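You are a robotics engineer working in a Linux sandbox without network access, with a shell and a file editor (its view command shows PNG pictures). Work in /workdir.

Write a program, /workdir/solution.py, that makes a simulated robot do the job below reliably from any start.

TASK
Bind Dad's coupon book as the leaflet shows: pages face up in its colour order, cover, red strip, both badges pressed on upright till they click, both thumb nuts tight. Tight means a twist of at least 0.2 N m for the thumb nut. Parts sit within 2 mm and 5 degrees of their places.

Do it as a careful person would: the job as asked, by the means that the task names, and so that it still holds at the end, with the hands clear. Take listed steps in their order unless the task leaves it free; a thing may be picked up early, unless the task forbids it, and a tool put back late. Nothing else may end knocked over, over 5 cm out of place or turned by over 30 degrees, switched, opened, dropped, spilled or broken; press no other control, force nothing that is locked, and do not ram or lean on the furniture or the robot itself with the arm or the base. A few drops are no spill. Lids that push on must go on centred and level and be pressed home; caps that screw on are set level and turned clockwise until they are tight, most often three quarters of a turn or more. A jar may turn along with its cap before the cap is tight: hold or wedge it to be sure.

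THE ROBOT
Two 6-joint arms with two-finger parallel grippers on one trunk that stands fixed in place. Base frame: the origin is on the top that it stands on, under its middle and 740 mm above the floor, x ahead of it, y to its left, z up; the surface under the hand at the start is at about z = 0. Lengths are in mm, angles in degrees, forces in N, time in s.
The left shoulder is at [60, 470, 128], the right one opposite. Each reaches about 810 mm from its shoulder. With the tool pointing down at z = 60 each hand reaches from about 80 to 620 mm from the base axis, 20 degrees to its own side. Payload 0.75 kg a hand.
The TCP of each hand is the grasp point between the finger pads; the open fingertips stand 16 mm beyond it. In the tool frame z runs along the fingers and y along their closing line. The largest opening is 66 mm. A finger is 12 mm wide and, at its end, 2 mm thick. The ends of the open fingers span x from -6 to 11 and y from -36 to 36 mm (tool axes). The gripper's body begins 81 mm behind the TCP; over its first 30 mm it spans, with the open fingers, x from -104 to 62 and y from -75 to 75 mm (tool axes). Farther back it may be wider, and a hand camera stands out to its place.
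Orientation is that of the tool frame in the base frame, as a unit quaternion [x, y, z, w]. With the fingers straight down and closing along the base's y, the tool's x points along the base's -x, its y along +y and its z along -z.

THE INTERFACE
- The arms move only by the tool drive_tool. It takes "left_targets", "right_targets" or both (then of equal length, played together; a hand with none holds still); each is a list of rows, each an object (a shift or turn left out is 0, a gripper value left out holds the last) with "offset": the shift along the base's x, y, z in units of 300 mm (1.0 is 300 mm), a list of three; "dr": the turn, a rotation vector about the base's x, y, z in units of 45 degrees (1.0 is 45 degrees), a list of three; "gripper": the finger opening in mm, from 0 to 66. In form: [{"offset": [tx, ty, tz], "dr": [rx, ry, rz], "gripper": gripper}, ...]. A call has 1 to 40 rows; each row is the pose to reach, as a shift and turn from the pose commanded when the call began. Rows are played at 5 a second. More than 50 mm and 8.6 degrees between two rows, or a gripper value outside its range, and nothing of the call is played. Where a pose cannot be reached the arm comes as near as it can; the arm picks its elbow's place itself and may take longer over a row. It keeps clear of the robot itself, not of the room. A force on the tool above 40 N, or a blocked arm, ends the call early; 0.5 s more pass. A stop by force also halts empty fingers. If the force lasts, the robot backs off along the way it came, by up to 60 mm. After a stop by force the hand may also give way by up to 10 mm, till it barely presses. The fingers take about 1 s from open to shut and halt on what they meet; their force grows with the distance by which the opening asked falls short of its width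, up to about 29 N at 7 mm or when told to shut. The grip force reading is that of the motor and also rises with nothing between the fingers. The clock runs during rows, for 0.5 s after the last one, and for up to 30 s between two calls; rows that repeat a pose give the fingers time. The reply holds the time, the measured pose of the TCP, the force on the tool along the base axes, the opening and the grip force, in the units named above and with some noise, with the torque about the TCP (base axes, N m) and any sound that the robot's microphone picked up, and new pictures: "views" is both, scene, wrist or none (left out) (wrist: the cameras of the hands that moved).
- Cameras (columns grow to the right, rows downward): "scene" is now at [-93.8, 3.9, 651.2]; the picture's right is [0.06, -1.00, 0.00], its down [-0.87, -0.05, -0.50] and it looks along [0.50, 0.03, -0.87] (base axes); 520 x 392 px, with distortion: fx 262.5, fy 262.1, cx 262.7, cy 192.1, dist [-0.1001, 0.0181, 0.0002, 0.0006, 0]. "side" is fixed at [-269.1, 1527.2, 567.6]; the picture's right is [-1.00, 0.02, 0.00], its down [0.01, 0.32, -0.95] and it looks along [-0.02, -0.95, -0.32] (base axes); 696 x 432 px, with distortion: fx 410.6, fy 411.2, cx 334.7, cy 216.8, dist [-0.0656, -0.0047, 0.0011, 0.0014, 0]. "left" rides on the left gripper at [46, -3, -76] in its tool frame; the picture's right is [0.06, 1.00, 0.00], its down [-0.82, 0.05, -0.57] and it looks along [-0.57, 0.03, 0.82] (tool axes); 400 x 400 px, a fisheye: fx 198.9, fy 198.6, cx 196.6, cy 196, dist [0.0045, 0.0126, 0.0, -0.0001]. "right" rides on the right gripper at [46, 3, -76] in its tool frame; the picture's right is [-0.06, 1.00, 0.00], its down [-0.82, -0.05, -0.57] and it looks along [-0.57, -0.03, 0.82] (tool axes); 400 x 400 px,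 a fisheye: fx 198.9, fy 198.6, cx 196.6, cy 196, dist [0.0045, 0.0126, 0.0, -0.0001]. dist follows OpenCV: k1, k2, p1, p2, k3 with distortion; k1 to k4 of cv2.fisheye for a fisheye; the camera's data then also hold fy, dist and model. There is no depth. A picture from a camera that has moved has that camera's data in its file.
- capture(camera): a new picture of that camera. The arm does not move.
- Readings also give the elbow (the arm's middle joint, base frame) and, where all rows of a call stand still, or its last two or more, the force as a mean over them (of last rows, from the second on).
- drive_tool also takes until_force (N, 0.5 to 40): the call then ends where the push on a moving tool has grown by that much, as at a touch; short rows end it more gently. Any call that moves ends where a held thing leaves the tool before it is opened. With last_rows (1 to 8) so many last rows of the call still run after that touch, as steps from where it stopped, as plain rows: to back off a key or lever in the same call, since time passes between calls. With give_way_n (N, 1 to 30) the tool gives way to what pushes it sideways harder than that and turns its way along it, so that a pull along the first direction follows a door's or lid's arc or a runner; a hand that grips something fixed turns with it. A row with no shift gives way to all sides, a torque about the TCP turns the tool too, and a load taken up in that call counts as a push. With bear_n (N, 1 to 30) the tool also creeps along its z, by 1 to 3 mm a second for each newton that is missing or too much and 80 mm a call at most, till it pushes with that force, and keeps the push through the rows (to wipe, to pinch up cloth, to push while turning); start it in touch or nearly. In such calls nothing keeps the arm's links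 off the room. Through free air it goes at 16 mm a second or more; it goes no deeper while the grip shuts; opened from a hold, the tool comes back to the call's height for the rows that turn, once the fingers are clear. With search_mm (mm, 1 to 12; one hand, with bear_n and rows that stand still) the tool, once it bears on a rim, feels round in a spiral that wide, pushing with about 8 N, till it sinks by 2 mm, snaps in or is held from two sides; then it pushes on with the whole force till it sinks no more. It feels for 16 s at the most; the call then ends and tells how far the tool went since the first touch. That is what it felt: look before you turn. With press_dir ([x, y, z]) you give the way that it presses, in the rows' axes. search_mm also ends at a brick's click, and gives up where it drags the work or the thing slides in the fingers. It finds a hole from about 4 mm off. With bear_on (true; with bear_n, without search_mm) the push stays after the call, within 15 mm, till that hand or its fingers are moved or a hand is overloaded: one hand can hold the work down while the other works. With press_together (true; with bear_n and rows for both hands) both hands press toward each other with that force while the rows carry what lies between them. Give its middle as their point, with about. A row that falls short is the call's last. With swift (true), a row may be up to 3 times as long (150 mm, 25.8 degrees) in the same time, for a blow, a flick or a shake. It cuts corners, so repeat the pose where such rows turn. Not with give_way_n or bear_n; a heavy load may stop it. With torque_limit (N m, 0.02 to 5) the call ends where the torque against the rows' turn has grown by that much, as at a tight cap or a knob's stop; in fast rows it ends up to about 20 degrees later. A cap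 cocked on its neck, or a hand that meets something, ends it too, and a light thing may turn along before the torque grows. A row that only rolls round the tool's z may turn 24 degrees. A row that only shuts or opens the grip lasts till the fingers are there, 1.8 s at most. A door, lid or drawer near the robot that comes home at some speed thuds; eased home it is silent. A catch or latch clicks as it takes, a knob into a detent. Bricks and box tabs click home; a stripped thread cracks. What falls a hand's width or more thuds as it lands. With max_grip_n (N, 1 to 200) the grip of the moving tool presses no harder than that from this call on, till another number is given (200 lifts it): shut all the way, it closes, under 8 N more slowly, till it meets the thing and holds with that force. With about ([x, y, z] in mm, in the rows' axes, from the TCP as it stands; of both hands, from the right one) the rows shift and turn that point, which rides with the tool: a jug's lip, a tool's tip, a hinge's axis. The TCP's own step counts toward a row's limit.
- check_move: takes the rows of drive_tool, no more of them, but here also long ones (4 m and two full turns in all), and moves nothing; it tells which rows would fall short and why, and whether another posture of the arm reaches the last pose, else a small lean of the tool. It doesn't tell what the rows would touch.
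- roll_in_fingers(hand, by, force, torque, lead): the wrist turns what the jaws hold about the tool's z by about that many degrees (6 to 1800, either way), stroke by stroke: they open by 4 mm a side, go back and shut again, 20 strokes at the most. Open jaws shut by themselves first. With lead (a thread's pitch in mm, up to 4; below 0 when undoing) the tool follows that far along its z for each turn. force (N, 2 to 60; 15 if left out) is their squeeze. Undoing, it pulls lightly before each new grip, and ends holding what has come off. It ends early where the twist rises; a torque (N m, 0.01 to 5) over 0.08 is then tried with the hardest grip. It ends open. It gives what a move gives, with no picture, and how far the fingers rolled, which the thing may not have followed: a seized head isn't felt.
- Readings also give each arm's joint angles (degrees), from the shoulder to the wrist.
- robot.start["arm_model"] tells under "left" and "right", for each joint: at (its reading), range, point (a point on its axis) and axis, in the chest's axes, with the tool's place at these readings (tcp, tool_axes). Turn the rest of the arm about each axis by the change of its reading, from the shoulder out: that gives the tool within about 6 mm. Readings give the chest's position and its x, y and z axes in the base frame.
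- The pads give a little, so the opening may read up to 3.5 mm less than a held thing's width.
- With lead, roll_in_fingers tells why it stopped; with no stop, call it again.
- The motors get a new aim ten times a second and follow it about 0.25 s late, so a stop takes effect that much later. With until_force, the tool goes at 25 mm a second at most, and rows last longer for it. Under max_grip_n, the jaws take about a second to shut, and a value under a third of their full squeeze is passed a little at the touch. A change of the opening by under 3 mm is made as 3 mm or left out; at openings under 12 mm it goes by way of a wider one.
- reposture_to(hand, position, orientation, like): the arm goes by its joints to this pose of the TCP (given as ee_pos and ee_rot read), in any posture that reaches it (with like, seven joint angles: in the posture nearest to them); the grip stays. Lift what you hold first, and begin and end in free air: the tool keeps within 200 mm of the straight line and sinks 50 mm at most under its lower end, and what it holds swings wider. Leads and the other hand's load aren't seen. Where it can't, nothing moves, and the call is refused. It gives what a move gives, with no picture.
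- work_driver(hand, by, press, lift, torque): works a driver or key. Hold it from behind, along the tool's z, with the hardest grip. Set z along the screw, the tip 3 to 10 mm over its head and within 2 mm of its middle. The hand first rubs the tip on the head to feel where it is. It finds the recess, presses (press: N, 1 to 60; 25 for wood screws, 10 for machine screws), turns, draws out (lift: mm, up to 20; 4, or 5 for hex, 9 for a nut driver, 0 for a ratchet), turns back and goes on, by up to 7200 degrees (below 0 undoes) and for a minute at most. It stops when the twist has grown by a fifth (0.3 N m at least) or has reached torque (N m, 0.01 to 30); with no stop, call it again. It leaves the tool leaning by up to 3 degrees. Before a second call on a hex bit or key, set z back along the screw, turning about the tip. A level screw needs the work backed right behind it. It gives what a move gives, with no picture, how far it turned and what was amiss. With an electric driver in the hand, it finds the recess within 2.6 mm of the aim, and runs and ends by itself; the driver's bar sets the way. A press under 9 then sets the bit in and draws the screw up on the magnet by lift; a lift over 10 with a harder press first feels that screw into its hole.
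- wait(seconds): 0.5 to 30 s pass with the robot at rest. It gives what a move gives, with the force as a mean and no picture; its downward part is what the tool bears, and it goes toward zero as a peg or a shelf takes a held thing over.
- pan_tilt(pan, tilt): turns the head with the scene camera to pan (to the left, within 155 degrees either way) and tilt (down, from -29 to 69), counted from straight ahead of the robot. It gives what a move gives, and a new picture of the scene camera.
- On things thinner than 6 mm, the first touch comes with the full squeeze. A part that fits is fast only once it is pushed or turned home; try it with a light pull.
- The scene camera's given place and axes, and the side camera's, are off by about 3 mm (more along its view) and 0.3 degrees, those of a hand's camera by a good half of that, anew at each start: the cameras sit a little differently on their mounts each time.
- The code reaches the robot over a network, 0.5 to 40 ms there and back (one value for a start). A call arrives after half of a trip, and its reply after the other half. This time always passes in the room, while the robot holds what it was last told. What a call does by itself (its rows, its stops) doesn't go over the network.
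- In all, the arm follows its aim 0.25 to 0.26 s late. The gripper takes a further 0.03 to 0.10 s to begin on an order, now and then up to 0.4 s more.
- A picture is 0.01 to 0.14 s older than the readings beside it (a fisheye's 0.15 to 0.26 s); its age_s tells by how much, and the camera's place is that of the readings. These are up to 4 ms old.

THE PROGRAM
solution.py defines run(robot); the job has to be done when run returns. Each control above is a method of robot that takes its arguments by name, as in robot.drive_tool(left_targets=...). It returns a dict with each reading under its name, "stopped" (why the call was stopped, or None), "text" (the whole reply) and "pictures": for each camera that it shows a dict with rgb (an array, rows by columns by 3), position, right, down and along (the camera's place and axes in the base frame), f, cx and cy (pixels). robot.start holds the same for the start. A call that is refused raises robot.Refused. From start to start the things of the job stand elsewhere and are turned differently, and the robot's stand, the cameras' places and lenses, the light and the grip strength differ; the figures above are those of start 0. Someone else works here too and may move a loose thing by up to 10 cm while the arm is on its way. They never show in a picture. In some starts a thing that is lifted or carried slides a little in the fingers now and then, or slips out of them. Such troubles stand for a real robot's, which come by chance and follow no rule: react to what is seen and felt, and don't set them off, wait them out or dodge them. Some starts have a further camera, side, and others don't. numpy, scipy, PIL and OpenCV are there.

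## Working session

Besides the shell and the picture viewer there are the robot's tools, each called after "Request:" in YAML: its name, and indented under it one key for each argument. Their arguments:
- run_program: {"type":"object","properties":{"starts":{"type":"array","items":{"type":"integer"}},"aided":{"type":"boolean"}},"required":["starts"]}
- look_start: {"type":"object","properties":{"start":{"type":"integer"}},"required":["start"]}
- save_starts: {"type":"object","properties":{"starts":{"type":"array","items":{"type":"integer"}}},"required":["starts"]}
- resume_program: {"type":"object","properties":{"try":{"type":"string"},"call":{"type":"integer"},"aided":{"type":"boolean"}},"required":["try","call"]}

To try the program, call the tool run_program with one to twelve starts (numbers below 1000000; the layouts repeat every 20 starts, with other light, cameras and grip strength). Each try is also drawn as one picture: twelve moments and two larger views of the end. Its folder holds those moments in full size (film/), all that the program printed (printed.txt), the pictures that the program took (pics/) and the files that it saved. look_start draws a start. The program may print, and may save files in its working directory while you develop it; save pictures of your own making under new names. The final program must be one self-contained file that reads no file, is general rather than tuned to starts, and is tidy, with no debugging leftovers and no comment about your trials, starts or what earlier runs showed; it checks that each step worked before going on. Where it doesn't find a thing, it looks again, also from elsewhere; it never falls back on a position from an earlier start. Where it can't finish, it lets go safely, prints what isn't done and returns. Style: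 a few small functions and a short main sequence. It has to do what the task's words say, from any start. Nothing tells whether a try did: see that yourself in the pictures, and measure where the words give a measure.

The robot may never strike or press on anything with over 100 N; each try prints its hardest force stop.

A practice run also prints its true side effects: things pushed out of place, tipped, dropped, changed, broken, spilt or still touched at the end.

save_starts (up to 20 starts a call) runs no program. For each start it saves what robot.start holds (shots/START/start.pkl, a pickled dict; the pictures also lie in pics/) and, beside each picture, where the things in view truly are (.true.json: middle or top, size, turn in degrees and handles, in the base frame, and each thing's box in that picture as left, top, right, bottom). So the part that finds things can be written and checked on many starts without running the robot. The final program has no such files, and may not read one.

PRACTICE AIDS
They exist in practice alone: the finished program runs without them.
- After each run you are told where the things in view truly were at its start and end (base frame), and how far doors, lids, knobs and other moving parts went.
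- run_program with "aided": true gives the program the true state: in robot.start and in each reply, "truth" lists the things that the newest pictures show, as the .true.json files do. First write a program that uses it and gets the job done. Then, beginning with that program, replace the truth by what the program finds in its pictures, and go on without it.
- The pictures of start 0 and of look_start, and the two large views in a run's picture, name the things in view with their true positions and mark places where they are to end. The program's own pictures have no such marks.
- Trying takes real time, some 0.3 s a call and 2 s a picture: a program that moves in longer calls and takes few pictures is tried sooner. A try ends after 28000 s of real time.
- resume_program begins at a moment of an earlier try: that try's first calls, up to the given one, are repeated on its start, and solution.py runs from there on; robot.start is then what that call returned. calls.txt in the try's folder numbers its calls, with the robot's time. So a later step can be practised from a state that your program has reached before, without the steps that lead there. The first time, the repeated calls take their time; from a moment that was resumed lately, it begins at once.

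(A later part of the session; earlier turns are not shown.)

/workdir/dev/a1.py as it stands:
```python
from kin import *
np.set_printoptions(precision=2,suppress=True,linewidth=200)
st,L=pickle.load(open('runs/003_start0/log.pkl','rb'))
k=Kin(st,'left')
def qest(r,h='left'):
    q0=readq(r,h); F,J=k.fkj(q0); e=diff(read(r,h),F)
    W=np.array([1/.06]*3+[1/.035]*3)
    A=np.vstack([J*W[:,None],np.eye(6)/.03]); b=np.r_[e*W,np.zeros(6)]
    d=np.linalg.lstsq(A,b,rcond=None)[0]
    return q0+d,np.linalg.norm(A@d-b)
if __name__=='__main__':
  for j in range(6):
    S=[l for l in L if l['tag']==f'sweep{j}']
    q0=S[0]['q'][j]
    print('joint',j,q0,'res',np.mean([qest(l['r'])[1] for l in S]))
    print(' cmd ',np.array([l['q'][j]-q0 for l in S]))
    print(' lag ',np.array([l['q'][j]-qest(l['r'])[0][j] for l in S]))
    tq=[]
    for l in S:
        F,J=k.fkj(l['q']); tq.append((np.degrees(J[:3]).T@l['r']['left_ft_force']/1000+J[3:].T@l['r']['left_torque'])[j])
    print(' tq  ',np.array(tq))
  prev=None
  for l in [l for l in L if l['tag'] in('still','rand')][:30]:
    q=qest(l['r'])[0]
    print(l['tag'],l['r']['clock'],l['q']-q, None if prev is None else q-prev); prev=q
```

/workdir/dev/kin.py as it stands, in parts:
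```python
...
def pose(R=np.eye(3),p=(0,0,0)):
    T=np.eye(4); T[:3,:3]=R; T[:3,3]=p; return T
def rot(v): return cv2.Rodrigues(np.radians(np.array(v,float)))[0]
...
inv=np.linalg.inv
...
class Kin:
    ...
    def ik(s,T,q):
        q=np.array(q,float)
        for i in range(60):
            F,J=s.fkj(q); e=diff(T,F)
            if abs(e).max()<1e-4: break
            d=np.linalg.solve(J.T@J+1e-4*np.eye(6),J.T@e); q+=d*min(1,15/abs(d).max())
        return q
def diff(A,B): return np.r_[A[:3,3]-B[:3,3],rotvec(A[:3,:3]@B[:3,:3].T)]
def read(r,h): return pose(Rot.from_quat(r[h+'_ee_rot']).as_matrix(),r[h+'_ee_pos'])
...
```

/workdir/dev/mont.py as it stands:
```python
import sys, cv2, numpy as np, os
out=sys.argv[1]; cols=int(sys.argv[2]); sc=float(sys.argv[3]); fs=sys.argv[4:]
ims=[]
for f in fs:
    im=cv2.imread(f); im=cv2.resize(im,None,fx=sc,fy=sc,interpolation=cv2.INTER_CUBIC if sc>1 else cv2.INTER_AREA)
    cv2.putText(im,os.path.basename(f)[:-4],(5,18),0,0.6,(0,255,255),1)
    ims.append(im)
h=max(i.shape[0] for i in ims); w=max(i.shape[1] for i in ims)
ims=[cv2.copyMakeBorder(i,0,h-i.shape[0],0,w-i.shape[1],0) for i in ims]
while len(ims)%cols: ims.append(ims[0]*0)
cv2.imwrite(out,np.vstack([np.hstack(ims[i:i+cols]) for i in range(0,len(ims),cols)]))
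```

```bash
cd /workdir; python3 dev/a1.py
```

```text
joint 0 67.98496181974255 res 3.6492712263981435
 cmd  [ 0.    0.25  0.5   0.75  1.    1.25  1.5   1.75  2.    1.75  1.5   1.25  1.    0.75  0.5   0.25  0.   -0.25 -0.5  -0.75 -1.   -1.25 -1.5  -1.75 -2.   -1.75 -1.5  -1.25 -1.   -0.75 -0.5  -0.25 -0.  ]
 lag  [-0.11  0.14  0.02 -0.02 -0.06  0.07  0.05  0.02 -0.01 -0.27 -0.37 -0.3  -0.38 -0.34 -0.41 -0.39 -0.35 -0.31 -0.34 -0.37 -0.39 -0.46 -0.35 -0.45 -0.47 -0.09 -0.06 -0.09 -0.07 -0.07 -0.04 -0.05 -0.13]
 tq   [-0.23 -0.17  0.12 -0.45 -0.42  0.35 -0.02 -0.44  0.48  0.25  0.71  0.45 -0.21  0.09  0.24  0.02 -0.03  0.03  0.19  0.21  0.1  -0.2  -0.01  0.14 -0.4  -0.1   0.34  0.01  0.02  0.23 -0.02 -0.23  0.23]
joint 1 31.56673356305086 res 2.288711801118606
 cmd  [ 0.    0.25  0.5   0.75  1.    1.25  1.5   1.75  2.    1.75  1.5   1.25  1.    0.75  0.5   0.25  0.   -0.25 -0.5  -0.75 -1.   -1.25 -1.5  -1.75 -2.   -1.75 -1.5  -1.25 -1.   -0.75 -0.5  -0.25 -0.  ]
 lag  [ 0.56  0.79  1.    0.39  0.64  0.87  0.51  0.76  0.97  0.72  0.45  0.2  -0.05 -0.28 -0.53 -0.78 -1.02 -1.27 -1.23 -1.02 -1.25 -1.11 -1.3  -0.88 -1.14 -0.89 -0.66 -0.41 -0.16  0.1   0.34  0.48  0.73]
 tq   [-0.56 -2.   -1.6   1.79  0.08 -1.4   1.02 -1.31 -1.96 -1.04  1.48 -1.06 -0.03  0.16  1.21  1.91  0.6   2.38  2.1   0.75  2.74  0.82  2.42 -0.02  2.2   0.69  0.43  0.76 -0.83 -0.23 -1.47 -0.02 -1.76]
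joint 2 62.78510097875552 res 3.5478061595628234
 cmd  [ 0.    0.25  0.5   0.75  1.    1.25  1.5   1.75  2.    1.75  1.5   1.25  1.    0.75  0.5   0.25 -0.   -0.25 -0.5  -0.75 -1.   -1.25 -1.5  -1.75 -2.   -1.75 -1.5  -1.25 -1.   -0.75 -0.5  -0.25 -0.  ]
 lag  [-0.72 -0.72 -0.71 -0.83 -0.68 -0.47 -0.73 -0.77 -0.82 -0.96 -1.18 -1.32 -1.47 -1.1  -1.03 -1.17 -1.16 -1.1  -1.33 -1.25 -1.35 -1.13 -1.23 -1.49 -1.28 -1.03 -0.83 -0.54 -0.38 -0.72 -0.67 -0.91 -0.71]
 tq   [-1.35  1.7  -2.06 -2.72 -1.2  -1.42 -2.41 -2.58 -1.31  3.86  1.7   4.15  3.05  3.14  3.99  2.52  2.02  4.25  1.56  3.55  3.8   4.25  1.06  4.43  3.21  0.29  2.14  0.64 -1.47 -1.96  0.47 -1.28 -1.72]
joint 3 0.038120077276647304 res 2.646375615087629
 cmd  [ 0.    0.25  0.5   0.75  1.    1.25  1.5   1.75  2.    1.75  1.5   1.25  1.    0.75  0.5   0.25  0.   -0.25 -0.5  -0.75 -1.   -1.25 -1.5  -1.75 -2.   -1.75 -1.5  -1.25 -1.   -0.75 -0.5  -0.25 -0.  ]
 lag  [ 0.33  0.51  0.56  0.66  0.7   0.78  0.65  0.61  0.58  0.28  0.04  0.15 -0.   -0.25  0.12  0.31  0.06  0.21  0.01  0.17 -0.08  0.18 -0.07  0.09 -0.16  0.09  0.34  0.37  0.62  0.68  0.65  0.47  0.47]
 tq   [-0.05 -0.06 -0.22 -0.29 -0.15 -0.11 -0.06 -0.09 -0.36 -0.01  0.24  0.04  0.1   0.02  0.08  0.04 -0.    0.13  0.16  0.14  0.16  0.16  0.    0.29  0.15  0.08  0.21 -0.13 -0.13 -0.08 -0.04 -0.04 -0.21]
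joint 4 85.67114263016883 res 2.382663955157617
 cmd  [ 0.    0.25  0.5   0.75  1.    1.25  1.5   1.75  2.    1.75  1.5   1.25  1.    0.75  0.5   0.25  0.   -0.25 -0.5  -0.75 -1.   -1.25 -1.5  -1.75 -2.   -1.75 -1.5  -1.25 -1.   -0.75 -0.5  -0.25 -0.  ]
 lag  [0.57 0.82 0.43 0.68 0.41 0.62 0.87 0.62 0.87 0.55 0.42 0.31 0.45 0.2  0.32 0.   0.08 0.12 0.26 0.33 0.15 0.11 0.06 0.02 0.02 0.4  0.75 0.73 0.98 0.42 0.66 0.89 0.97]
 tq   [ 1.18 -0.49  1.69 -1.12  1.22  0.36 -0.56  1.05  1.1   1.87  0.17  0.42 -0.31  2.79 -0.38  2.09  0.96  1.24  0.81  0.32 -0.11 -0.13  0.35  0.61 -0.06 -0.45 -1.45  0.24 -0.85  1.42 -1.09 -1.92 -0.02]
joint 5 67.93289460850991 res 2.3792116245997312
 cmd  [ 0.    0.25  0.5   0.75  1.    1.25  1.5   1.75  2.    1.75  1.5   1.25  1.    0.75  0.5   0.25  0.   -0.25 -0.5  -0.75 -1.   -1.25 -1.5  -1.75 -2.   -1.75 -1.5  -1.25 -1.   -0.75 -0.5  -0.25 -0.  ]
 lag  [-0.28 -0.03 -0.14  0.1  -0.18  0.07  0.04 -0.13  0.12 -0.13 -0.38 -0.31 -0.56 -0.48 -0.37 -0.3  -0.55 -0.53 -0.56 -0.5  -0.48 -0.51 -0.37 -0.31 -0.56 -0.31 -0.06 -0.08  0.17 -0.06  0.19  0.07 -0.06]
 tq   [-0.03 -0.02  0.01  0.02  0.   -0.02 -0.06 -0.02 -0.    0.02  0.01  0.01  0.03  0.02  0.05  0.01  0.02  0.01 -0.    0.05 -0.02  0.06 -0.01  0.    0.01  0.05  0.01 -0.02 -0.01 -0.02  0.03  0.    0.  ]
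still 148.0 [-0.15  0.26 -1.01  0.33  0.56 -0.06] None
still 149.7 [-0.15  0.26 -1.01  0.33  0.56 -0.06] [0. 0. 0. 0. 0. 0.]
still 151.4 [-0.15  0.26 -1.01  0.33  0.56 -0.06] [0. 0. 0. 0. 0. 0.]
still 153.1 [-0.15  0.26 -1.01  0.33  0.56 -0.06] [0. 0. 0. 0. 0. 0.]
still 154.8 [-0.15  0.26 -1.01  0.33  0.56 -0.06] [0. 0. 0. 0. 0. 0.]
rand 155.7 [-0.   -0.44 -0.64  0.16 -0.03 -0.15] [ 0.26  0.01 -1.75 -1.28  1.53  1.33]
rand 156.6 [-0.17  0.67 -0.68  0.24  0.33 -0.27] [ 0.08  0.27  1.55  2.69 -0.35 -2.61]
rand 157.5 [ 0.04 -0.96 -0.78 -0.03  0.64  0.16] [ 0.54 -0.45  0.65 -2.01 -0.17  1.18]
rand 158.4 [-0.1   0.16 -0.95  0.17  0.04  0.01] [-1.53  0.04 -1.93 -0.36  0.02  0.47]
rand 159.4 [-0.15  0.1  -0.85  0.43  0.82 -0.2 ] [ 0.99 -0.05  2.81  2.31 -0.73  0.22]
rand 160.3 [-0.14  0.13 -1.54  0.3   0.41 -0.23] [ 0.21 -0.02 -1.9  -0.65 -0.07 -0.99]
rand 161.2 [-0.27  1.12 -1.28  0.13  0.9  -0.17] [-0.48  0.51  2.13 -0.92 -0.34 -0.02]
rand 162.1 [-0.03 -0.48 -1.79  0.41  0.63  0.01] [ 0.08 -0.05 -1.11  1.32 -0.76  0.72]
rand 163.2 [-0.12  0.54 -0.47 -0.04  0.39 -0.28] [-1.44  0.46 -0.13 -1.5   2.19 -1.4 ]
rand 164.1 [-0.1  -1.29 -1.29  0.46  0.26 -0.43] [ 0.73 -0.22 -0.19  1.17 -1.81  0.13]
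rand 165.0 [-0.02 -1.03 -1.32  0.16  0.41 -0.19] [ 0.12 -0.11 -1.05 -0.35  0.05  1.62]
rand 165.9 [-0.27  0.84 -0.92  0.04  0.75  0.1 ] [-0.37  0.36  0.42 -1.31  0.66  0.47]
rand 166.8 [-0.11  0.74 -0.76  0.58  0.62 -0.21] [0.57 0.14 0.25 0.42 0.1  0.51]
rand 167.8 [-0.16 -0.74 -0.64  0.42  0.45 -0.49] [ 1.58 -0.01  0.65  0.38 -0.09 -0.34]
rand 168.7 [-0.16  0.07 -0.8   0.42  0.19 -0.33] [-1.61  0.02  0.03  1.3  -0.99 -0.33]
rand 169.6 [ 0.04  0.65 -1.3   0.16  0.71  0.09] [ 1.34  0.11 -1.59  0.05  2.08  0.26]
rand 170.5 [-0.11  0.53 -0.11  0.08  0.12 -0.25] [-2.19  0.14  1.44 -0.04 -0.91 -1.83]
rand 171.4 [-0.39  0.48 -1.13  0.23  0.25 -0.26] [ 2.24 -0.09 -0.86 -1.   -0.25  2.1 ]
rand 172.3 [-0.23 -0.21 -0.11  0.22  0.19 -0.32] [-2.45  0.11  0.03 -1.52  0.89 -2.69]
rand 173.2 [-0.21 -0.78 -0.15  0.31  0.36 -0.2 ] [ 2.13 -0.08  0.98  0.02  0.2   0.03]
rand 174.1 [-0.18 -1.06 -0.17  0.53 -0.   -0.22] [-1.27  0.03  0.13  1.26 -1.39  0.54]
rand 175.1 [-0.17 -1.01 -1.16  0.09  0.5  -0.31] [ 1.62 -0.66 -1.53 -0.38  0.48  1.03]
rand 176.0 [-0.28 -0.   -0.67  0.43  0.41 -0.09] [-0.12 -0.    0.    0.04  0.78 -0.  ]
rand 176.9 [ 0.12 -0.58 -0.27  0.33  0.23 -0.35] [ 0.04 -0.    0.39  0.65  0.28 -1.18]
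rand 177.8 [-0.14  0.7  -1.5   0.26  0.32  0.09] [-1.4   0.35 -0.29  0.75 -1.4   1.61]
```

```bash
cd /workdir; cat > dev/a2.py <<'E'
from a1 import *
A=[l for l in L if l['tag']=='red']; B=[l for l in L if l['tag']=='board']
z=lambda im,b,s: cv2.resize(im[b[1]:b[3],b[0]:b[2]],None,fx=s,fy=s,interpolation=cv2.INTER_CUBIC)
ims=[z(l['r']['pictures']['left']['rgb'],(110,0,300,260),4) for l in (A[0],B[0])]
cv2.imwrite('v/a.png',np.hstack(ims)[:,:,::-1])
for l in L[30:50]: print(l['r']['left_ft_force'],l['r']['left_torque'],l['r']['left_joint angles'],l['r']['left_ee_pos'])
for l in L:
    if l['tag']=='still': print(l['r']['left_ft_force'],l['r']['left_mean force'],l['r']['left_torque'])
print({k:v for k,v in A[0]['r']['pictures']['left'].items() if k!='rgb'}); print(A[0]['r']['truth'][:2])
E
python3 dev/a2.py
```

```text
[-1.7, 3.8, 0.2] [0.02, 0.1, 0.02] [67.1, 31.1, 0.0, 63.9, -0.2, 85.1, 68.2] [257.7, 5.6, 128.7]
[-1.9, 3.4, 0.5] [0.04, 0.05, -0.01] [67.3, 31.1, 0.0, 63.9, -0.2, 85.1, 68.2] [255.6, 4.7, 128.7]
[-1.5, 3.7, -0.9] [-0.01, 0.05, 0.0] [67.5, 31.0, 0.0, 63.9, -0.2, 85.1, 68.3] [253.7, 4.2, 128.8]
[-1.7, 5.3, -0.1] [0.0, 0.07, 0.01] [67.8, 31.0, 0.0, 63.9, -0.2, 85.1, 68.3] [251.8, 3.2, 128.7]
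[-1.1, 1.4, -0.3] [0.03, 0.1, 0.02] [68.1, 31.0, 0.0, 63.9, -0.2, 85.0, 68.3] [248.9, 2.3, 128.8]
[-1.0, 1.3, 1.3] [0.07, 0.11, -0.01] [68.1, 31.0, 0.0, 63.9, -0.2, 85.0, 68.3] [248.9, 2.3, 128.8]
[1.9, -4.3, 4.5] [0.23, 0.19, -0.03] [68.1, 31.0, 0.0, 63.9, -0.2, 84.8, 68.3] [249.3, 1.4, 128.7]
[-0.6, 3.0, 3.4] [0.17, -0.11, 0.0] [68.1, 31.1, 0.0, 64.0, -0.2, 84.9, 68.3] [248.7, 2.0, 128.0]
[-5.8, 14.6, -3.9] [-0.24, -0.1, -0.01] [68.1, 31.9, 0.0, 63.7, -0.2, 85.4, 68.3] [248.6, 2.7, 121.7]
[-2.7, 7.3, 0.5] [0.27, 0.07, 0.02] [68.1, 31.9, 0.0, 63.7, -0.2, 85.4, 68.3] [248.6, 2.7, 121.7]
[1.2, -1.4, 3.3] [0.28, 0.09, 0.01] [68.1, 32.0, 0.0, 63.7, -0.2, 85.0, 68.3] [248.8, 1.3, 121.7]
[-3.5, 12.5, -2.3] [-0.25, -0.15, 0.02] [68.1, 32.6, 0.0, 63.7, -0.2, 85.3, 68.3] [248.5, 2.5, 116.3]
[-0.2, 0.6, 3.1] [0.26, 0.04, 0.0] [68.1, 32.6, 0.0, 63.7, -0.2, 85.2, 68.3] [248.6, 2.1, 116.3]
[1.1, -1.9, 4.4] [0.28, 0.11, -0.01] [68.1, 32.6, 0.0, 63.7, -0.2, 84.9, 68.3] [249.2, 1.3, 115.8]
[-0.2, -1.2, 1.6] [-0.18, -0.12, 0.02] [68.1, 32.6, 0.0, 63.8, -0.2, 84.9, 68.3] [249.2, 1.3, 115.6]
[-4.9, 11.9, -3.1] [-0.2, -0.13, 0.02] [68.1, 32.6, 0.0, 63.8, -0.2, 85.3, 68.3] [248.4, 2.5, 115.4]
[4.5, -9.3, 2.4] [0.24, 0.06, 0.0] [68.1, 32.6, 0.0, 63.8, -0.2, 85.1, 68.3] [249.0, 1.7, 115.5]
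[1.5, -3.1, -0.5] [-0.24, -0.11, 0.03] [68.1, 32.6, 0.0, 63.8, -0.2, 85.1, 68.3] [249.0, 1.7, 115.5]
[1.2, 0.3, -0.4] [-0.03, -0.04, -0.02] [68.1, 32.6, 0.0, 63.8, -0.2, 85.3, 68.3] [248.7, 2.4, 115.7]
[0.2, -1.7, -2.5] [-0.07, 0.04, 0.02] [68.1, 32.6, 0.0, 63.8, -0.2, 85.4, 68.3] [248.6, 2.8, 115.7]
[0.8, -0.5, 1.3] [0.42, -1.37, 1.71] [0.27, 0.12, -0.01]
[0.8, -2.0, 0.7] [0.44, -1.25, 1.47] [0.29, 0.06, -0.01]
[0.2, -1.2, 1.4] [0.36, -1.03, 1.48] [0.27, 0.07, -0.01]
[1.3, -1.4, 1.6] [0.56, -1.22, 1.52] [0.23, 0.07, -0.02]
[1.8, -1.0, 2.0] [0.39, -1.3, 1.46] [0.26, 0.1, -0.05]
{'position': array([345.4, 448.7, 153.9]), 'right': array([ 1.  , -0.01,  0.01]), 'down': array([-0.01, -0.82,  0.57]), 'along': array([ 0.  , -0.57, -0.82]), 'f': 198.9, 'cx': 196.6, 'cy': 196.0, 'fy': 198.6, 'dist': array([ 0.  ,  0.01,  0.  , -0.  ]), 'model': 'fisheye', 'age_s': 0.174}
[{'name': 'book back board', 'centre': [318.0, 81.0, 23.0], 'size': [152.0, 58.0, 47.0], 'yaw': -31.0, 'tilt': 0, 'foot_top_z': [0.0, 47.0]}, {'name': 'coupon page', 'centre': [339.0, 404.0, 20.0], 'size': [152.0, 58.0, 3.0], 'yaw': -88.0, 'tilt': 0, 'foot_top_z': [18.0, 21.0]}]
```

View /workdir/v/a.png

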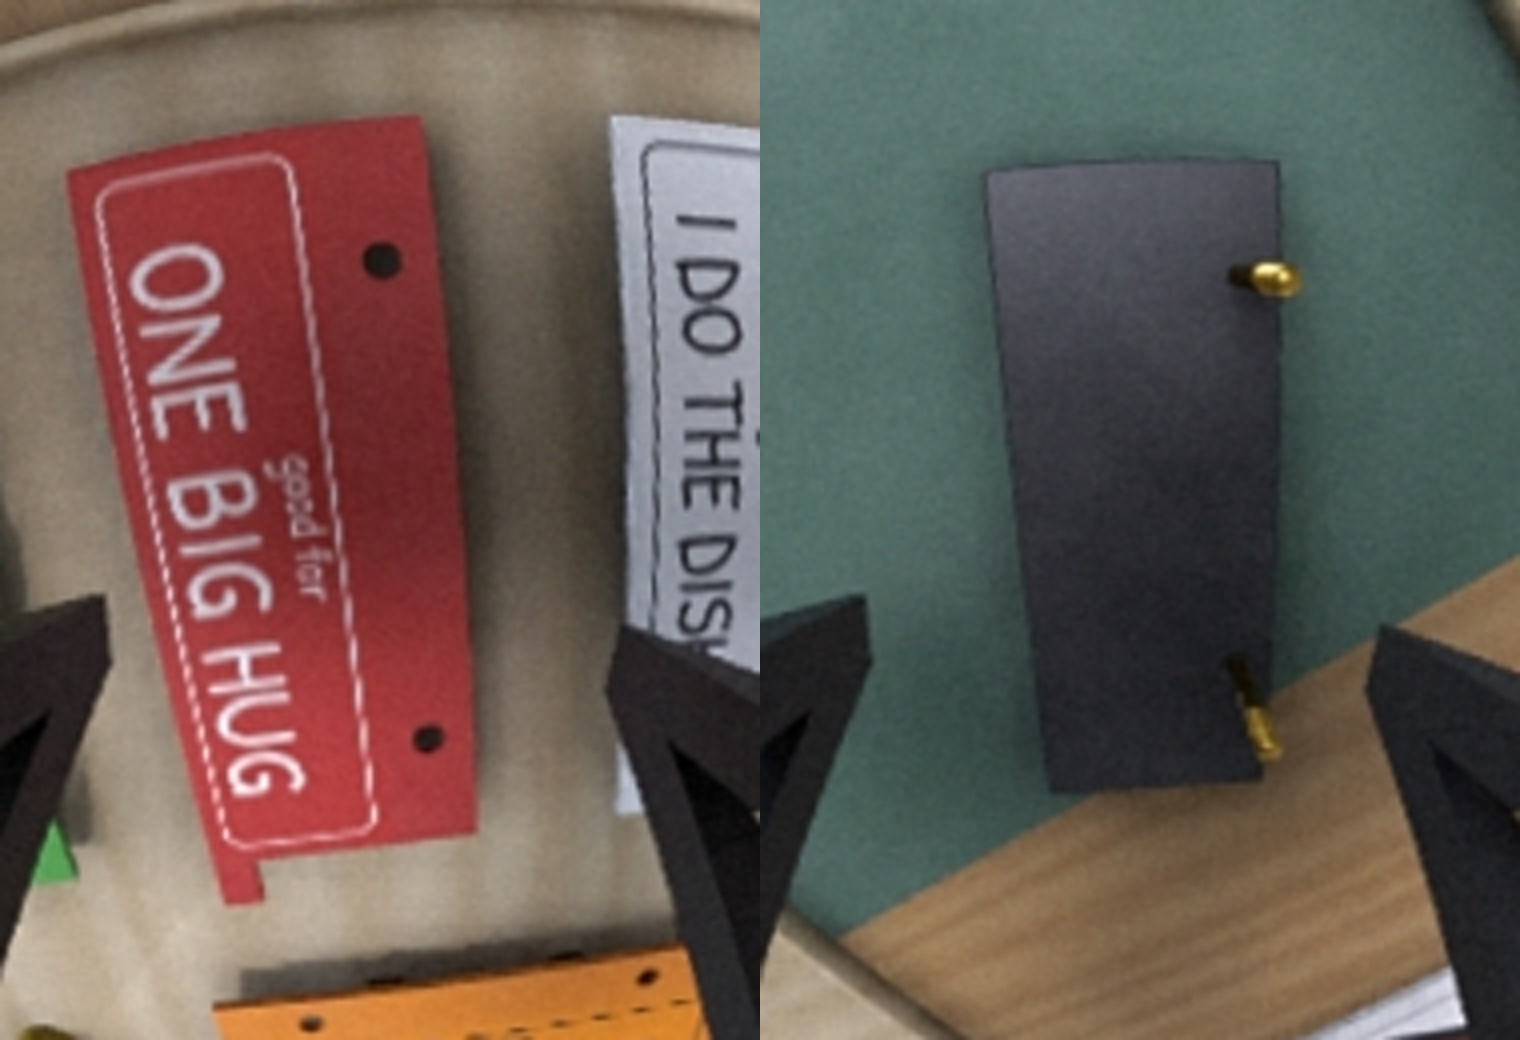

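```bash
cd /workdir; cat > dev/vis.py <<'E'
from kin import *
from scipy.optimize import least_squares
def campose(pic):
    return pose(Rot.from_matrix(np.array([pic['right'],pic['down'],pic['along']]).T).as_matrix(),pic['position'])
def apply(T,P): return np.asarray(P,float)@T[:3,:3].T+T[:3,3]
def project(pic,P):
    x,y,z=np.moveaxis(P,-1,0); k=pic['dist']
    if pic['model']=='fisheye':
        r=np.hypot(x,y)+1e-9; t=np.arctan2(r,z); s=t*(1+k[0]*t**2+k[1]*t**4+k[2]*t**6+k[3]*t**8)/r
        u,v=x*s,y*s
    else:
        x,y=x/z,y/z; r=x*x+y*y; s=1+k[0]*r+k[1]*r*r+k[4]*r**3
        u,v=x*s+2*k[2]*x*y+k[3]*(r+2*x*x),y*s+k[2]*(r+2*y*y)+2*k[3]*x*y
    return np.stack([pic['f']*u+pic['cx'],pic['fy']*v+pic['cy']],-1)
def sample(im,uv):
    uv=uv.astype(np.float32); return cv2.remap(im,uv[...,0],uv[...,1],cv2.INTER_CUBIC)
def rectify(pic,T,x0,x1,y0,y1,res):
    X,Y=np.meshgrid(np.arange(x0,x1,res),np.arange(y1,y0,-res))
    return sample(pic['rgb'],project(pic,apply(T,np.stack([X,Y,0*X],-1))))
def slab_points(x0,x1,w,t,eye,skip=None):
    P=[];N=[]
    for a,b,n in (((x0,-w),(x1,-w),(0,-1)),((x0,w),(x1,w),(0,1)),((x0,-w),(x0,w),(-1,0)),((x1,-w),(x1,w),(1,0))):
        a=np.array(a,float);b=np.array(b,float); L=np.linalg.norm(b-a)
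        z=-t if np.dot(eye[:2]-a,n)>0 else 0
        for s in np.arange(2.5,L-2,2):
            P.append([*(a+(b-a)*s/L),z]);N.append([*n,0])
    return np.array(P),np.array(N,float)
def measure(pic,T,P,N,W):
    im=pic['rgb'].astype(np.float32)
    uv=project(pic,apply(T,P)); t=project(pic,apply(T,P+np.cross(N,[0,0,.1])))-uv
    t/=np.linalg.norm(t,axis=1)[:,None]; n=t[:,::-1]*[1,-1]
    n*=np.sign(np.sum(n*(project(pic,apply(T,P+N*.1))-uv),1))[:,None]
    s=np.arange(-W-1,W+1.01,.25)
    pr=sum(sample(im,uv[:,None]+n[:,None]*s[:,None]+t[:,None]*o) for o in(-1,0,1))/3
    g=np.linalg.norm(pr[:,6:]-pr[:,:-6],axis=2); s=s[3:-3]
    i=np.clip(g.argmax(1),1,len(s)-2); a=np.arange(len(P))
    l,c,r=g[a,i-1],g[a,i],g[a,i+1]
    d=s[i]+.25*np.clip(.5*(l-r)/(l-2*c+r-1e-6),-1,1)
    return uv+n*d[:,None],n,c
def fit(pic,T,dims,Ws=(10,6,3,2,2),holes=()):
    for W in Ws:
        P,N=slab_points(*dims,inv(T)[:3,3])
        for hx,hy,hr in holes:
            a=np.linspace(0,2*np.pi,16,endpoint=False); c=np.c_[np.cos(a),np.sin(a),0*a]
            P=np.vstack([P,[hx,hy,0]+hr*c]);N=np.vstack([N,-c])
        e,n,c=measure(pic,T,P,N,W)
        f=lambda x: np.sum((project(pic,apply(T@pose(rot(x[3:]),x[:3]),P))-e)*n,1)
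        o=least_squares(f,np.zeros(6),loss='cauchy',f_scale=W/6,diff_step=None)
        T=T@pose(rot(o.x[3:]),o.x[:3])
    return T,o.fun,e
E
cat > dev/a3.py <<'E'
from a1 import *
from vis import *
out={}
for tag,T0,dims in (('red',pose(rot([0,0,-88]),[339,404,21]),(-76,64,29,3)),('board',pose(rot([0,0,-31]),[318,81,4]),(-76,76,29,4))):
    A=[l for l in L if l['tag']==tag]; R=[]; acc=[]
    for i,l in enumerate(A):
        pic=l['r']['pictures']['left']; C=campose(pic)
        best=None
        for dx,dy in ([(0,0)] if i else [(a,b) for a in(-10,0,10) for b in (-10,0,10)]):
            T,res,e=fit(pic,inv(C)@T0@pose(p=[dx,dy,0]),dims,Ws=(10,6,3,2,2) if i==0 else (5,3,2,2))
            if best is None or np.mean(abs(res)<.5)>np.mean(abs(best[1])<.5): best=T,res
        T,res=best
        if i==0: W=T0.copy(); T0=C@T
        Ttrue=W@inv(T)@inv(C)@read(l['r'],'left')
        q=qest(l['r'])[0]
        print(tag,'in %.2f med %.2f'%(np.mean(abs(res)<.5),np.median(abs(res))),diff(Ttrue,read(l['r'],'left')),'dq',k.ik(Ttrue,q)-q,'mv',q-qp if i else ''); qp=q
        R.append((T,q,Ttrue)); acc.append(rectify(pic,T,-90,90,-40,40,.125))
    out[tag]=R; cv2.imwrite(f'v/{tag}.png',np.mean(acc,0)[:,:,::-1].astype(np.uint8))
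pickle.dump(out,open('dev/a3.pkl','wb'))
E
python3 dev/a3.py; python3 dev/mont.py v/a.png 1 1 v/red.png v/board.png
```

```text
red in 0.60 med 0.30 [10.52 -0.07  6.89  2.5   8.89 -4.48] dq [ 0.    6.83 -9.17 -0.71 11.49 -4.2 ] mv 
red in 0.62 med 0.31 [13.34  0.51 10.08  2.27 11.98 -4.55] dq [ -0.56   8.96 -11.79  -0.13  14.9   -5.29] mv [-0.4  -0.43  1.67 -0.61  1.04  3.46]
red in 0.61 med 0.29 [20.87 -0.42  3.47  1.54 21.28 -4.91] dq [ -1.51  16.78 -19.27   0.93  23.94  -6.16] mv [-1.36  0.94 -0.37  2.64 -1.12 -0.49]
red in 0.68 med 0.26 [26.1   1.6  -1.1   1.05 23.57 -4.8 ] dq [ -2.43  19.53 -21.21   1.73  25.16  -8.09] mv [ 0.87  0.05 -1.97 -2.34  3.69 -1.27]
red in 0.56 med 0.37 [14.85 -4.3   8.95  5.16 12.87 -4.36] dq [  1.68  10.6  -13.31  -2.38  16.43  -1.66] mv [ 0.55 -0.03  0.46  1.1  -0.31  3.59]
red in 0.63 med 0.28 [24.7   0.77  7.19  0.97 23.   -4.77] dq [ -2.47  18.28 -20.94   1.55  25.82  -6.87] mv [ 0.13  0.02  0.99  2.01 -0.22 -3.8 ]
red in 0.54 med 0.41 [15.02 -4.14  8.82  4.58 12.7  -4.37] dq [  1.26  10.38 -13.35  -1.85  16.43  -2.3 ] mv [-0.01 -1.3   0.01 -2.21 -2.75  6.73]
red in 0.66 med 0.24 [10.96 -1.12  8.49  3.17  9.18 -4.38] dq [ 0.78  7.29 -9.94 -1.85 12.43 -2.29] mv [-1.79 -0.18 -0.46  2.59  0.22 -0.81]
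red in 0.62 med 0.30 [19.21 -1.47 12.78  3.25 17.21 -4.44] dq [ -0.01  13.52 -16.8   -0.9   20.93  -3.65] mv [-0.02  0.69  1.18 -1.12  2.92 -2.05]
red in 0.57 med 0.35 [19.01 -0.49  9.57  1.84 18.42 -4.79] dq [ -1.49  14.26 -17.08   0.71  21.51  -5.88] mv [ 2.37  0.79  0.05  0.52 -1.09 -2.08]
red in 0.60 med 0.30 [23.92  0.59  4.3   1.73 21.88 -4.85] dq [ -1.95  17.69 -19.92   1.24  24.12  -7.44] mv [-0.99 -0.98 -0.02 -2.63 -0.31  1.19]
red in 0.59 med 0.40 [12.28 -3.92  8.01  4.42 10.52 -4.37] dq [  1.53   8.61 -11.27  -2.24  13.95  -1.77] mv [ 0.45  1.06 -2.1   1.4  -0.4   1.2 ]
red in 0.62 med 0.31 [11.8   0.05  9.27  2.23 11.07 -4.56] dq [ -0.31   8.32 -11.02  -0.47  14.1   -4.49] mv [-0.02  0.04  1.23 -0.01 -0.19 -2.89]
red in 0.66 med 0.31 [25.61  1.69  5.8   0.89 23.9  -4.89] dq [ -2.35  19.06 -21.52   1.52  26.26  -8.02] mv [-1.23  0.04 -0.06 -1.39  2.21  3.11]
red in 0.67 med 0.28 [10.25  0.4   8.58  2.34  9.66 -4.5 ] dq [-0.05  7.21 -9.74 -0.77 12.55 -4.09] mv [ 0.73 -0.03  0.04  0.74 -2.7  -4.16]
red in 0.63 med 0.29 [11.43 -0.6   9.79  2.64 10.18 -4.54] dq [  0.16   7.66 -10.38  -0.88  13.22  -4.02] mv [ 0.34 -0.06  0.03 -0.23  0.9   3.14]
red in 0.64 med 0.29 [24.59  1.    6.38  1.03 20.98 -4.71] dq [ -2.47  16.99 -19.63   1.52  23.72  -6.89] mv [ 0.64 -0.6  -0.61  2.08  1.36 -4.25]
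red in 0.54 med 0.40 [10.05 -2.48  9.53  4.56  9.78 -4.34] dq [  1.8    7.51 -10.28  -2.84  13.29  -1.04] mv [-1.98  0.01  1.   -0.68 -2.89  0.19]
red in 0.61 med 0.35 [17.75  0.64  6.82  1.73 15.46 -4.71] dq [ -1.22  12.13 -14.83   0.68  18.12  -6.47] mv [ 0.79  0.46 -1.09 -2.69  1.43  0.71]
red in 0.69 med 0.24 [ 9.04  0.01  9.31  3.06  8.88 -4.58] dq [ 0.72  6.47 -9.03 -1.68 11.86 -3.12] mv [-1.04  0.11  1.    1.31 -0.79  0.77]
red in 0.67 med 0.29 [25.61  1.42  3.04  0.65 25.21 -4.95] dq [ -2.57  20.11 -22.34   1.91  27.38  -8.09] mv [ 0.52 -0.08  0.05  0.03  1.18  3.76]
red in 0.58 med 0.37 [24.32  0.43  3.23  1.19 23.04 -4.86] dq [ -2.27  18.48 -20.87   1.69  25.43  -7.5 ] mv [ 0.9  -0.6   0.05  0.43 -0.98 -2.74]
red in 0.56 med 0.36 [15.22 -3.89 10.8   4.63 13.59 -4.28] dq [  1.26  10.86 -13.92  -1.85  17.38  -2.27] mv [-0.1   0.05 -0.03 -0.31  0.98  5.28]
red in 0.61 med 0.32 [22.35 -0.14  6.45  1.82 19.45 -4.81] dq [ -1.38  15.78 -18.43   0.48  22.34  -5.6 ] mv [-0.33  0.52 -1.35  1.94  1.34 -6.05]
red in 0.63 med 0.28 [26.08  1.2   4.18  0.67 22.99 -4.84] dq [ -2.2   18.85 -21.32   1.26  25.68  -6.51] mv [-1.22  0.07 -0.03  0.3  -0.04  6.07]
red in 0.57 med 0.39 [23.7   2.72  3.75 -0.86 23.17 -4.9 ] dq [ -3.59  18.22 -20.63   2.98  25.58  -8.88] mv [ 1.39 -0.24  1.62 -0.9  -2.89 -0.59]
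red in 0.63 med 0.30 [18.12 -0.14  7.52  1.81 16.96 -4.8 ] dq [ -1.24  13.14 -16.08   0.82  19.96  -6.5 ] mv [-0.13  0.12 -0.34 -2.12 -0.02 -2.72]
red in 0.59 med 0.35 [26.93  0.67  1.57  1.56 23.58 -4.82] dq [ -1.95  19.59 -21.74   1.    25.91  -6.4 ] mv [-0.91 -1.29 -0.13  2.3   1.21 -2.4 ]
red in 0.62 med 0.32 [29.22  0.95  6.47  0.94 26.84 -4.93] dq [ -2.8   21.61 -24.11   1.81  29.42  -7.68] mv [ 1.33  0.5   0.85 -0.12  1.28 -0.4 ]
red in 0.63 med 0.28 [24.82  0.77 -0.14  1.05 22.56 -4.84] dq [ -2.18  18.56 -20.71   1.58  24.82  -7.11] mv [-1.3   0.07 -1.28 -0.67 -2.45  4.12]
board in 0.78 med 0.19 [-3.14 -7.83 -4.57 -0.13 -4.41 -3.45] dq [ 2.41 -0.45  1.7  -3.86 -3.69  0.04] mv 
board in 0.78 med 0.19 [-3.08 -7.16 -4.34 -0.37 -4.35 -3.45] dq [ 2.24 -0.7   2.02 -3.54 -3.99 -0.19] mv [-1.38  0.61  0.03  0.97 -0.76  1.64]
board in 0.79 med 0.17 [-2.63 -8.77 -4.63  0.45 -4.28 -3.47] dq [ 2.54  0.01  0.98 -4.05 -2.94  0.28] mv [ 0.01 -0.02  0.12 -1.77  1.41 -1.03]
board in 0.79 med 0.22 [-4.03 -7.98 -4.74  0.74 -4.46 -3.57] dq [ 2.7  -0.01  1.02 -4.36 -2.75  0.33] mv [ 0.82 -0.02  0.06  1.82 -2.57 -0.51]
board in 0.79 med 0.17 [ -4.43 -10.09  -4.33   1.26  -5.08  -3.42] dq [ 3.24  0.11  0.85 -5.12 -2.71  1.35] mv [-1.45 -0.26 -0.01 -2.07  1.78 -1.17]
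board in 0.78 med 0.20 [-3.25 -7.96 -3.92 -0.09 -4.36 -3.42] dq [ 2.39 -0.55  1.81 -3.82 -3.75  0.15] mv [ 0.72 -0.   -0.19  0.16 -1.37  1.5 ]
board in 0.78 med 0.22 [-2.42 -8.08 -4.43  0.31 -4.76 -3.56] dq [ 2.59 -0.22  1.34 -4.48 -3.37  0.33] mv [ 1.31 -0.05  0.03  0.98  0.71  3.1 ]
board in 0.75 med 0.19 [-3.6  -9.48 -4.42  1.03 -4.86 -3.51] dq [ 2.99  0.09  0.79 -4.8  -2.76  0.9 ] mv [-2.12  0.05  0.69  0.77 -0.   -3.78]
board in 0.81 med 0.17 [-2.09 -7.43 -4.64 -0.25 -4.05 -3.45] dq [ 2.13 -0.46  1.68 -3.36 -3.72 -0.3 ] mv [ 0.01  0.03  0.27 -0.82  1.19  2.17]
board in 0.82 med 0.18 [-3.49 -9.84 -5.03  0.8  -4.67 -3.5 ] dq [ 2.93  0.26  0.68 -4.58 -2.71  0.85] mv [ 1.57 -0.06  0.11 -0.83  0.19 -1.3 ]
board in 0.84 med 0.20 [-2.96 -8.41 -4.56  0.46 -4.7  -3.54] dq [ 2.72 -0.22  1.3  -4.4  -3.29  0.54] mv [-1.65  0.44 -0.11  1.1  -0.76  2.32]
board in 0.77 med 0.27 [ -0.92 -11.27  -3.15   1.72  -3.26  -3.15] dq [ 2.41  1.61 -1.89 -3.83 -0.03  0.24] mv [-0.01  0.04 -1.64 -1.31 -0.85 -1.31]
board in 0.79 med 0.18 [-3.37 -9.93 -4.24  1.19 -4.69 -3.49] dq [ 2.96  0.39  0.35 -4.75 -2.24  0.86] mv [ 0.08  0.02  0.87  0.23  0.36 -0.91]
board in 0.73 med 0.26 [ 0.4  -9.89 -3.31  1.   -2.98 -3.24] dq [ 1.89  1.15 -1.15 -3.12 -0.91 -0.51] mv [ 0.05 -0.07  0.31  0.32 -1.72  2.59]
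board in 0.85 med 0.17 [-3.41 -9.29 -4.84  0.55 -4.77 -3.54] dq [ 2.85 -0.03  1.1  -4.56 -3.15  0.74] mv [ 1.64 -0.02  0.08 -0.23  2.6   0.62]
board in 0.68 med 0.30 [ -1.67 -11.12  -3.16   1.64  -3.68  -3.06] dq [ 2.54  1.33 -1.42 -4.06 -0.51  0.56] mv [-0.99  0.48 -0.92 -0.45 -1.92 -0.02]
board in 0.82 med 0.19 [-2.6  -7.68 -3.92 -0.4  -3.99 -3.45] dq [ 2.07 -0.45  1.59 -3.27 -3.61 -0.39] mv [ 0.41  0.02 -0.12  1.58 -0.37 -2.94]
board in 0.78 med 0.19 [-2.86 -8.74 -4.75  0.29 -4.32 -3.53] dq [ 2.53  0.03  0.9  -3.97 -2.94  0.2 ] mv [ 0.51 -0.04  1.04 -0.1   2.31 -0.95]
board in 0.80 med 0.18 [-3.44 -9.4  -4.93  0.98 -4.76 -3.46] dq [ 2.95  0.18  0.74 -4.69 -2.7   0.94] mv [-1.08  0.04 -0.19 -0.37  0.2  -0.18]
board in 0.76 med 0.22 [-2.53 -7.84 -3.96 -0.36 -3.85 -3.49] dq [ 2.03 -0.41  1.59 -3.19 -3.58 -0.42] mv [ 1.33 -0.03 -0.88 -1.73 -2.01  1.69]
board in 0.76 med 0.20 [-3.05 -8.77 -4.44  0.22 -4.25 -3.52] dq [ 2.46 -0.01  1.03 -3.96 -3.04  0.19] mv [ 0.35 -0.45  0.75  1.09 -0.4   0.02]
board in 0.80 med 0.18 [-3.45 -8.53 -4.7   0.35 -4.67 -3.42] dq [ 2.74 -0.28  1.46 -4.37 -3.4   0.65] mv [-1.3  -0.   -0.26  0.16  2.72  0.47]
board in 0.79 med 0.22 [-3.08 -8.11 -3.96 -0.04 -4.25 -3.42] dq [ 2.38 -0.34  1.49 -3.82 -3.38  0.11] mv [ 1.18 -0.25 -0.5  -1.31 -1.1  -1.43]
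board in 0.78 med 0.20 [-4.38 -9.9  -4.16  1.18 -5.09 -3.49] dq [ 3.2   0.19  0.7  -5.15 -2.54  1.26] mv [-0.84  0.11  0.34  0.59 -0.06  1.24]
board in 0.78 med 0.21 [-3.5  -9.23 -4.8   0.76 -4.81 -3.47] dq [ 2.93  0.04  0.91 -4.66 -2.92  0.79] mv [-0.89  0.02  0.69  2.15  0.43  0.37]
board in 0.78 med 0.18 [-2.41 -6.98 -4.71 -0.49 -4.09 -3.42] dq [ 2.11 -0.61  1.93 -3.35 -3.94 -0.37] mv [-0.02  0.02 -0.06  0.07 -0.46 -1.49]
board in 0.83 med 0.19 [-3.04 -9.2  -5.04  0.67 -4.48 -3.59] dq [ 2.74  0.2   0.75 -4.35 -2.79  0.51] mv [ 1.18 -0.07  0.99 -1.05  0.23 -1.89]
board in 0.80 med 0.19 [-3.04 -9.29 -4.44  0.57 -4.48 -3.47] dq [ 2.73  0.15  0.75 -4.32 -2.72  0.55] mv [ 0.01  0.02 -0.88 -1.04  0.75  1.27]
board in 0.79 med 0.18 [-3.38 -9.36 -4.75  0.75 -4.74 -3.56] dq [ 2.93  0.17  0.76 -4.69 -2.73  0.85] mv [-0.05 -0.03  0.17  0.59 -0.1   2.36]
board in 0.75 med 0.21 [-2.86 -8.61 -5.33  0.22 -4.5  -3.62] dq [ 2.58  0.06  0.94 -4.11 -3.06  0.11] mv [ 0.72 -0.01  0.15  1.73 -0.2  -2.66]
```

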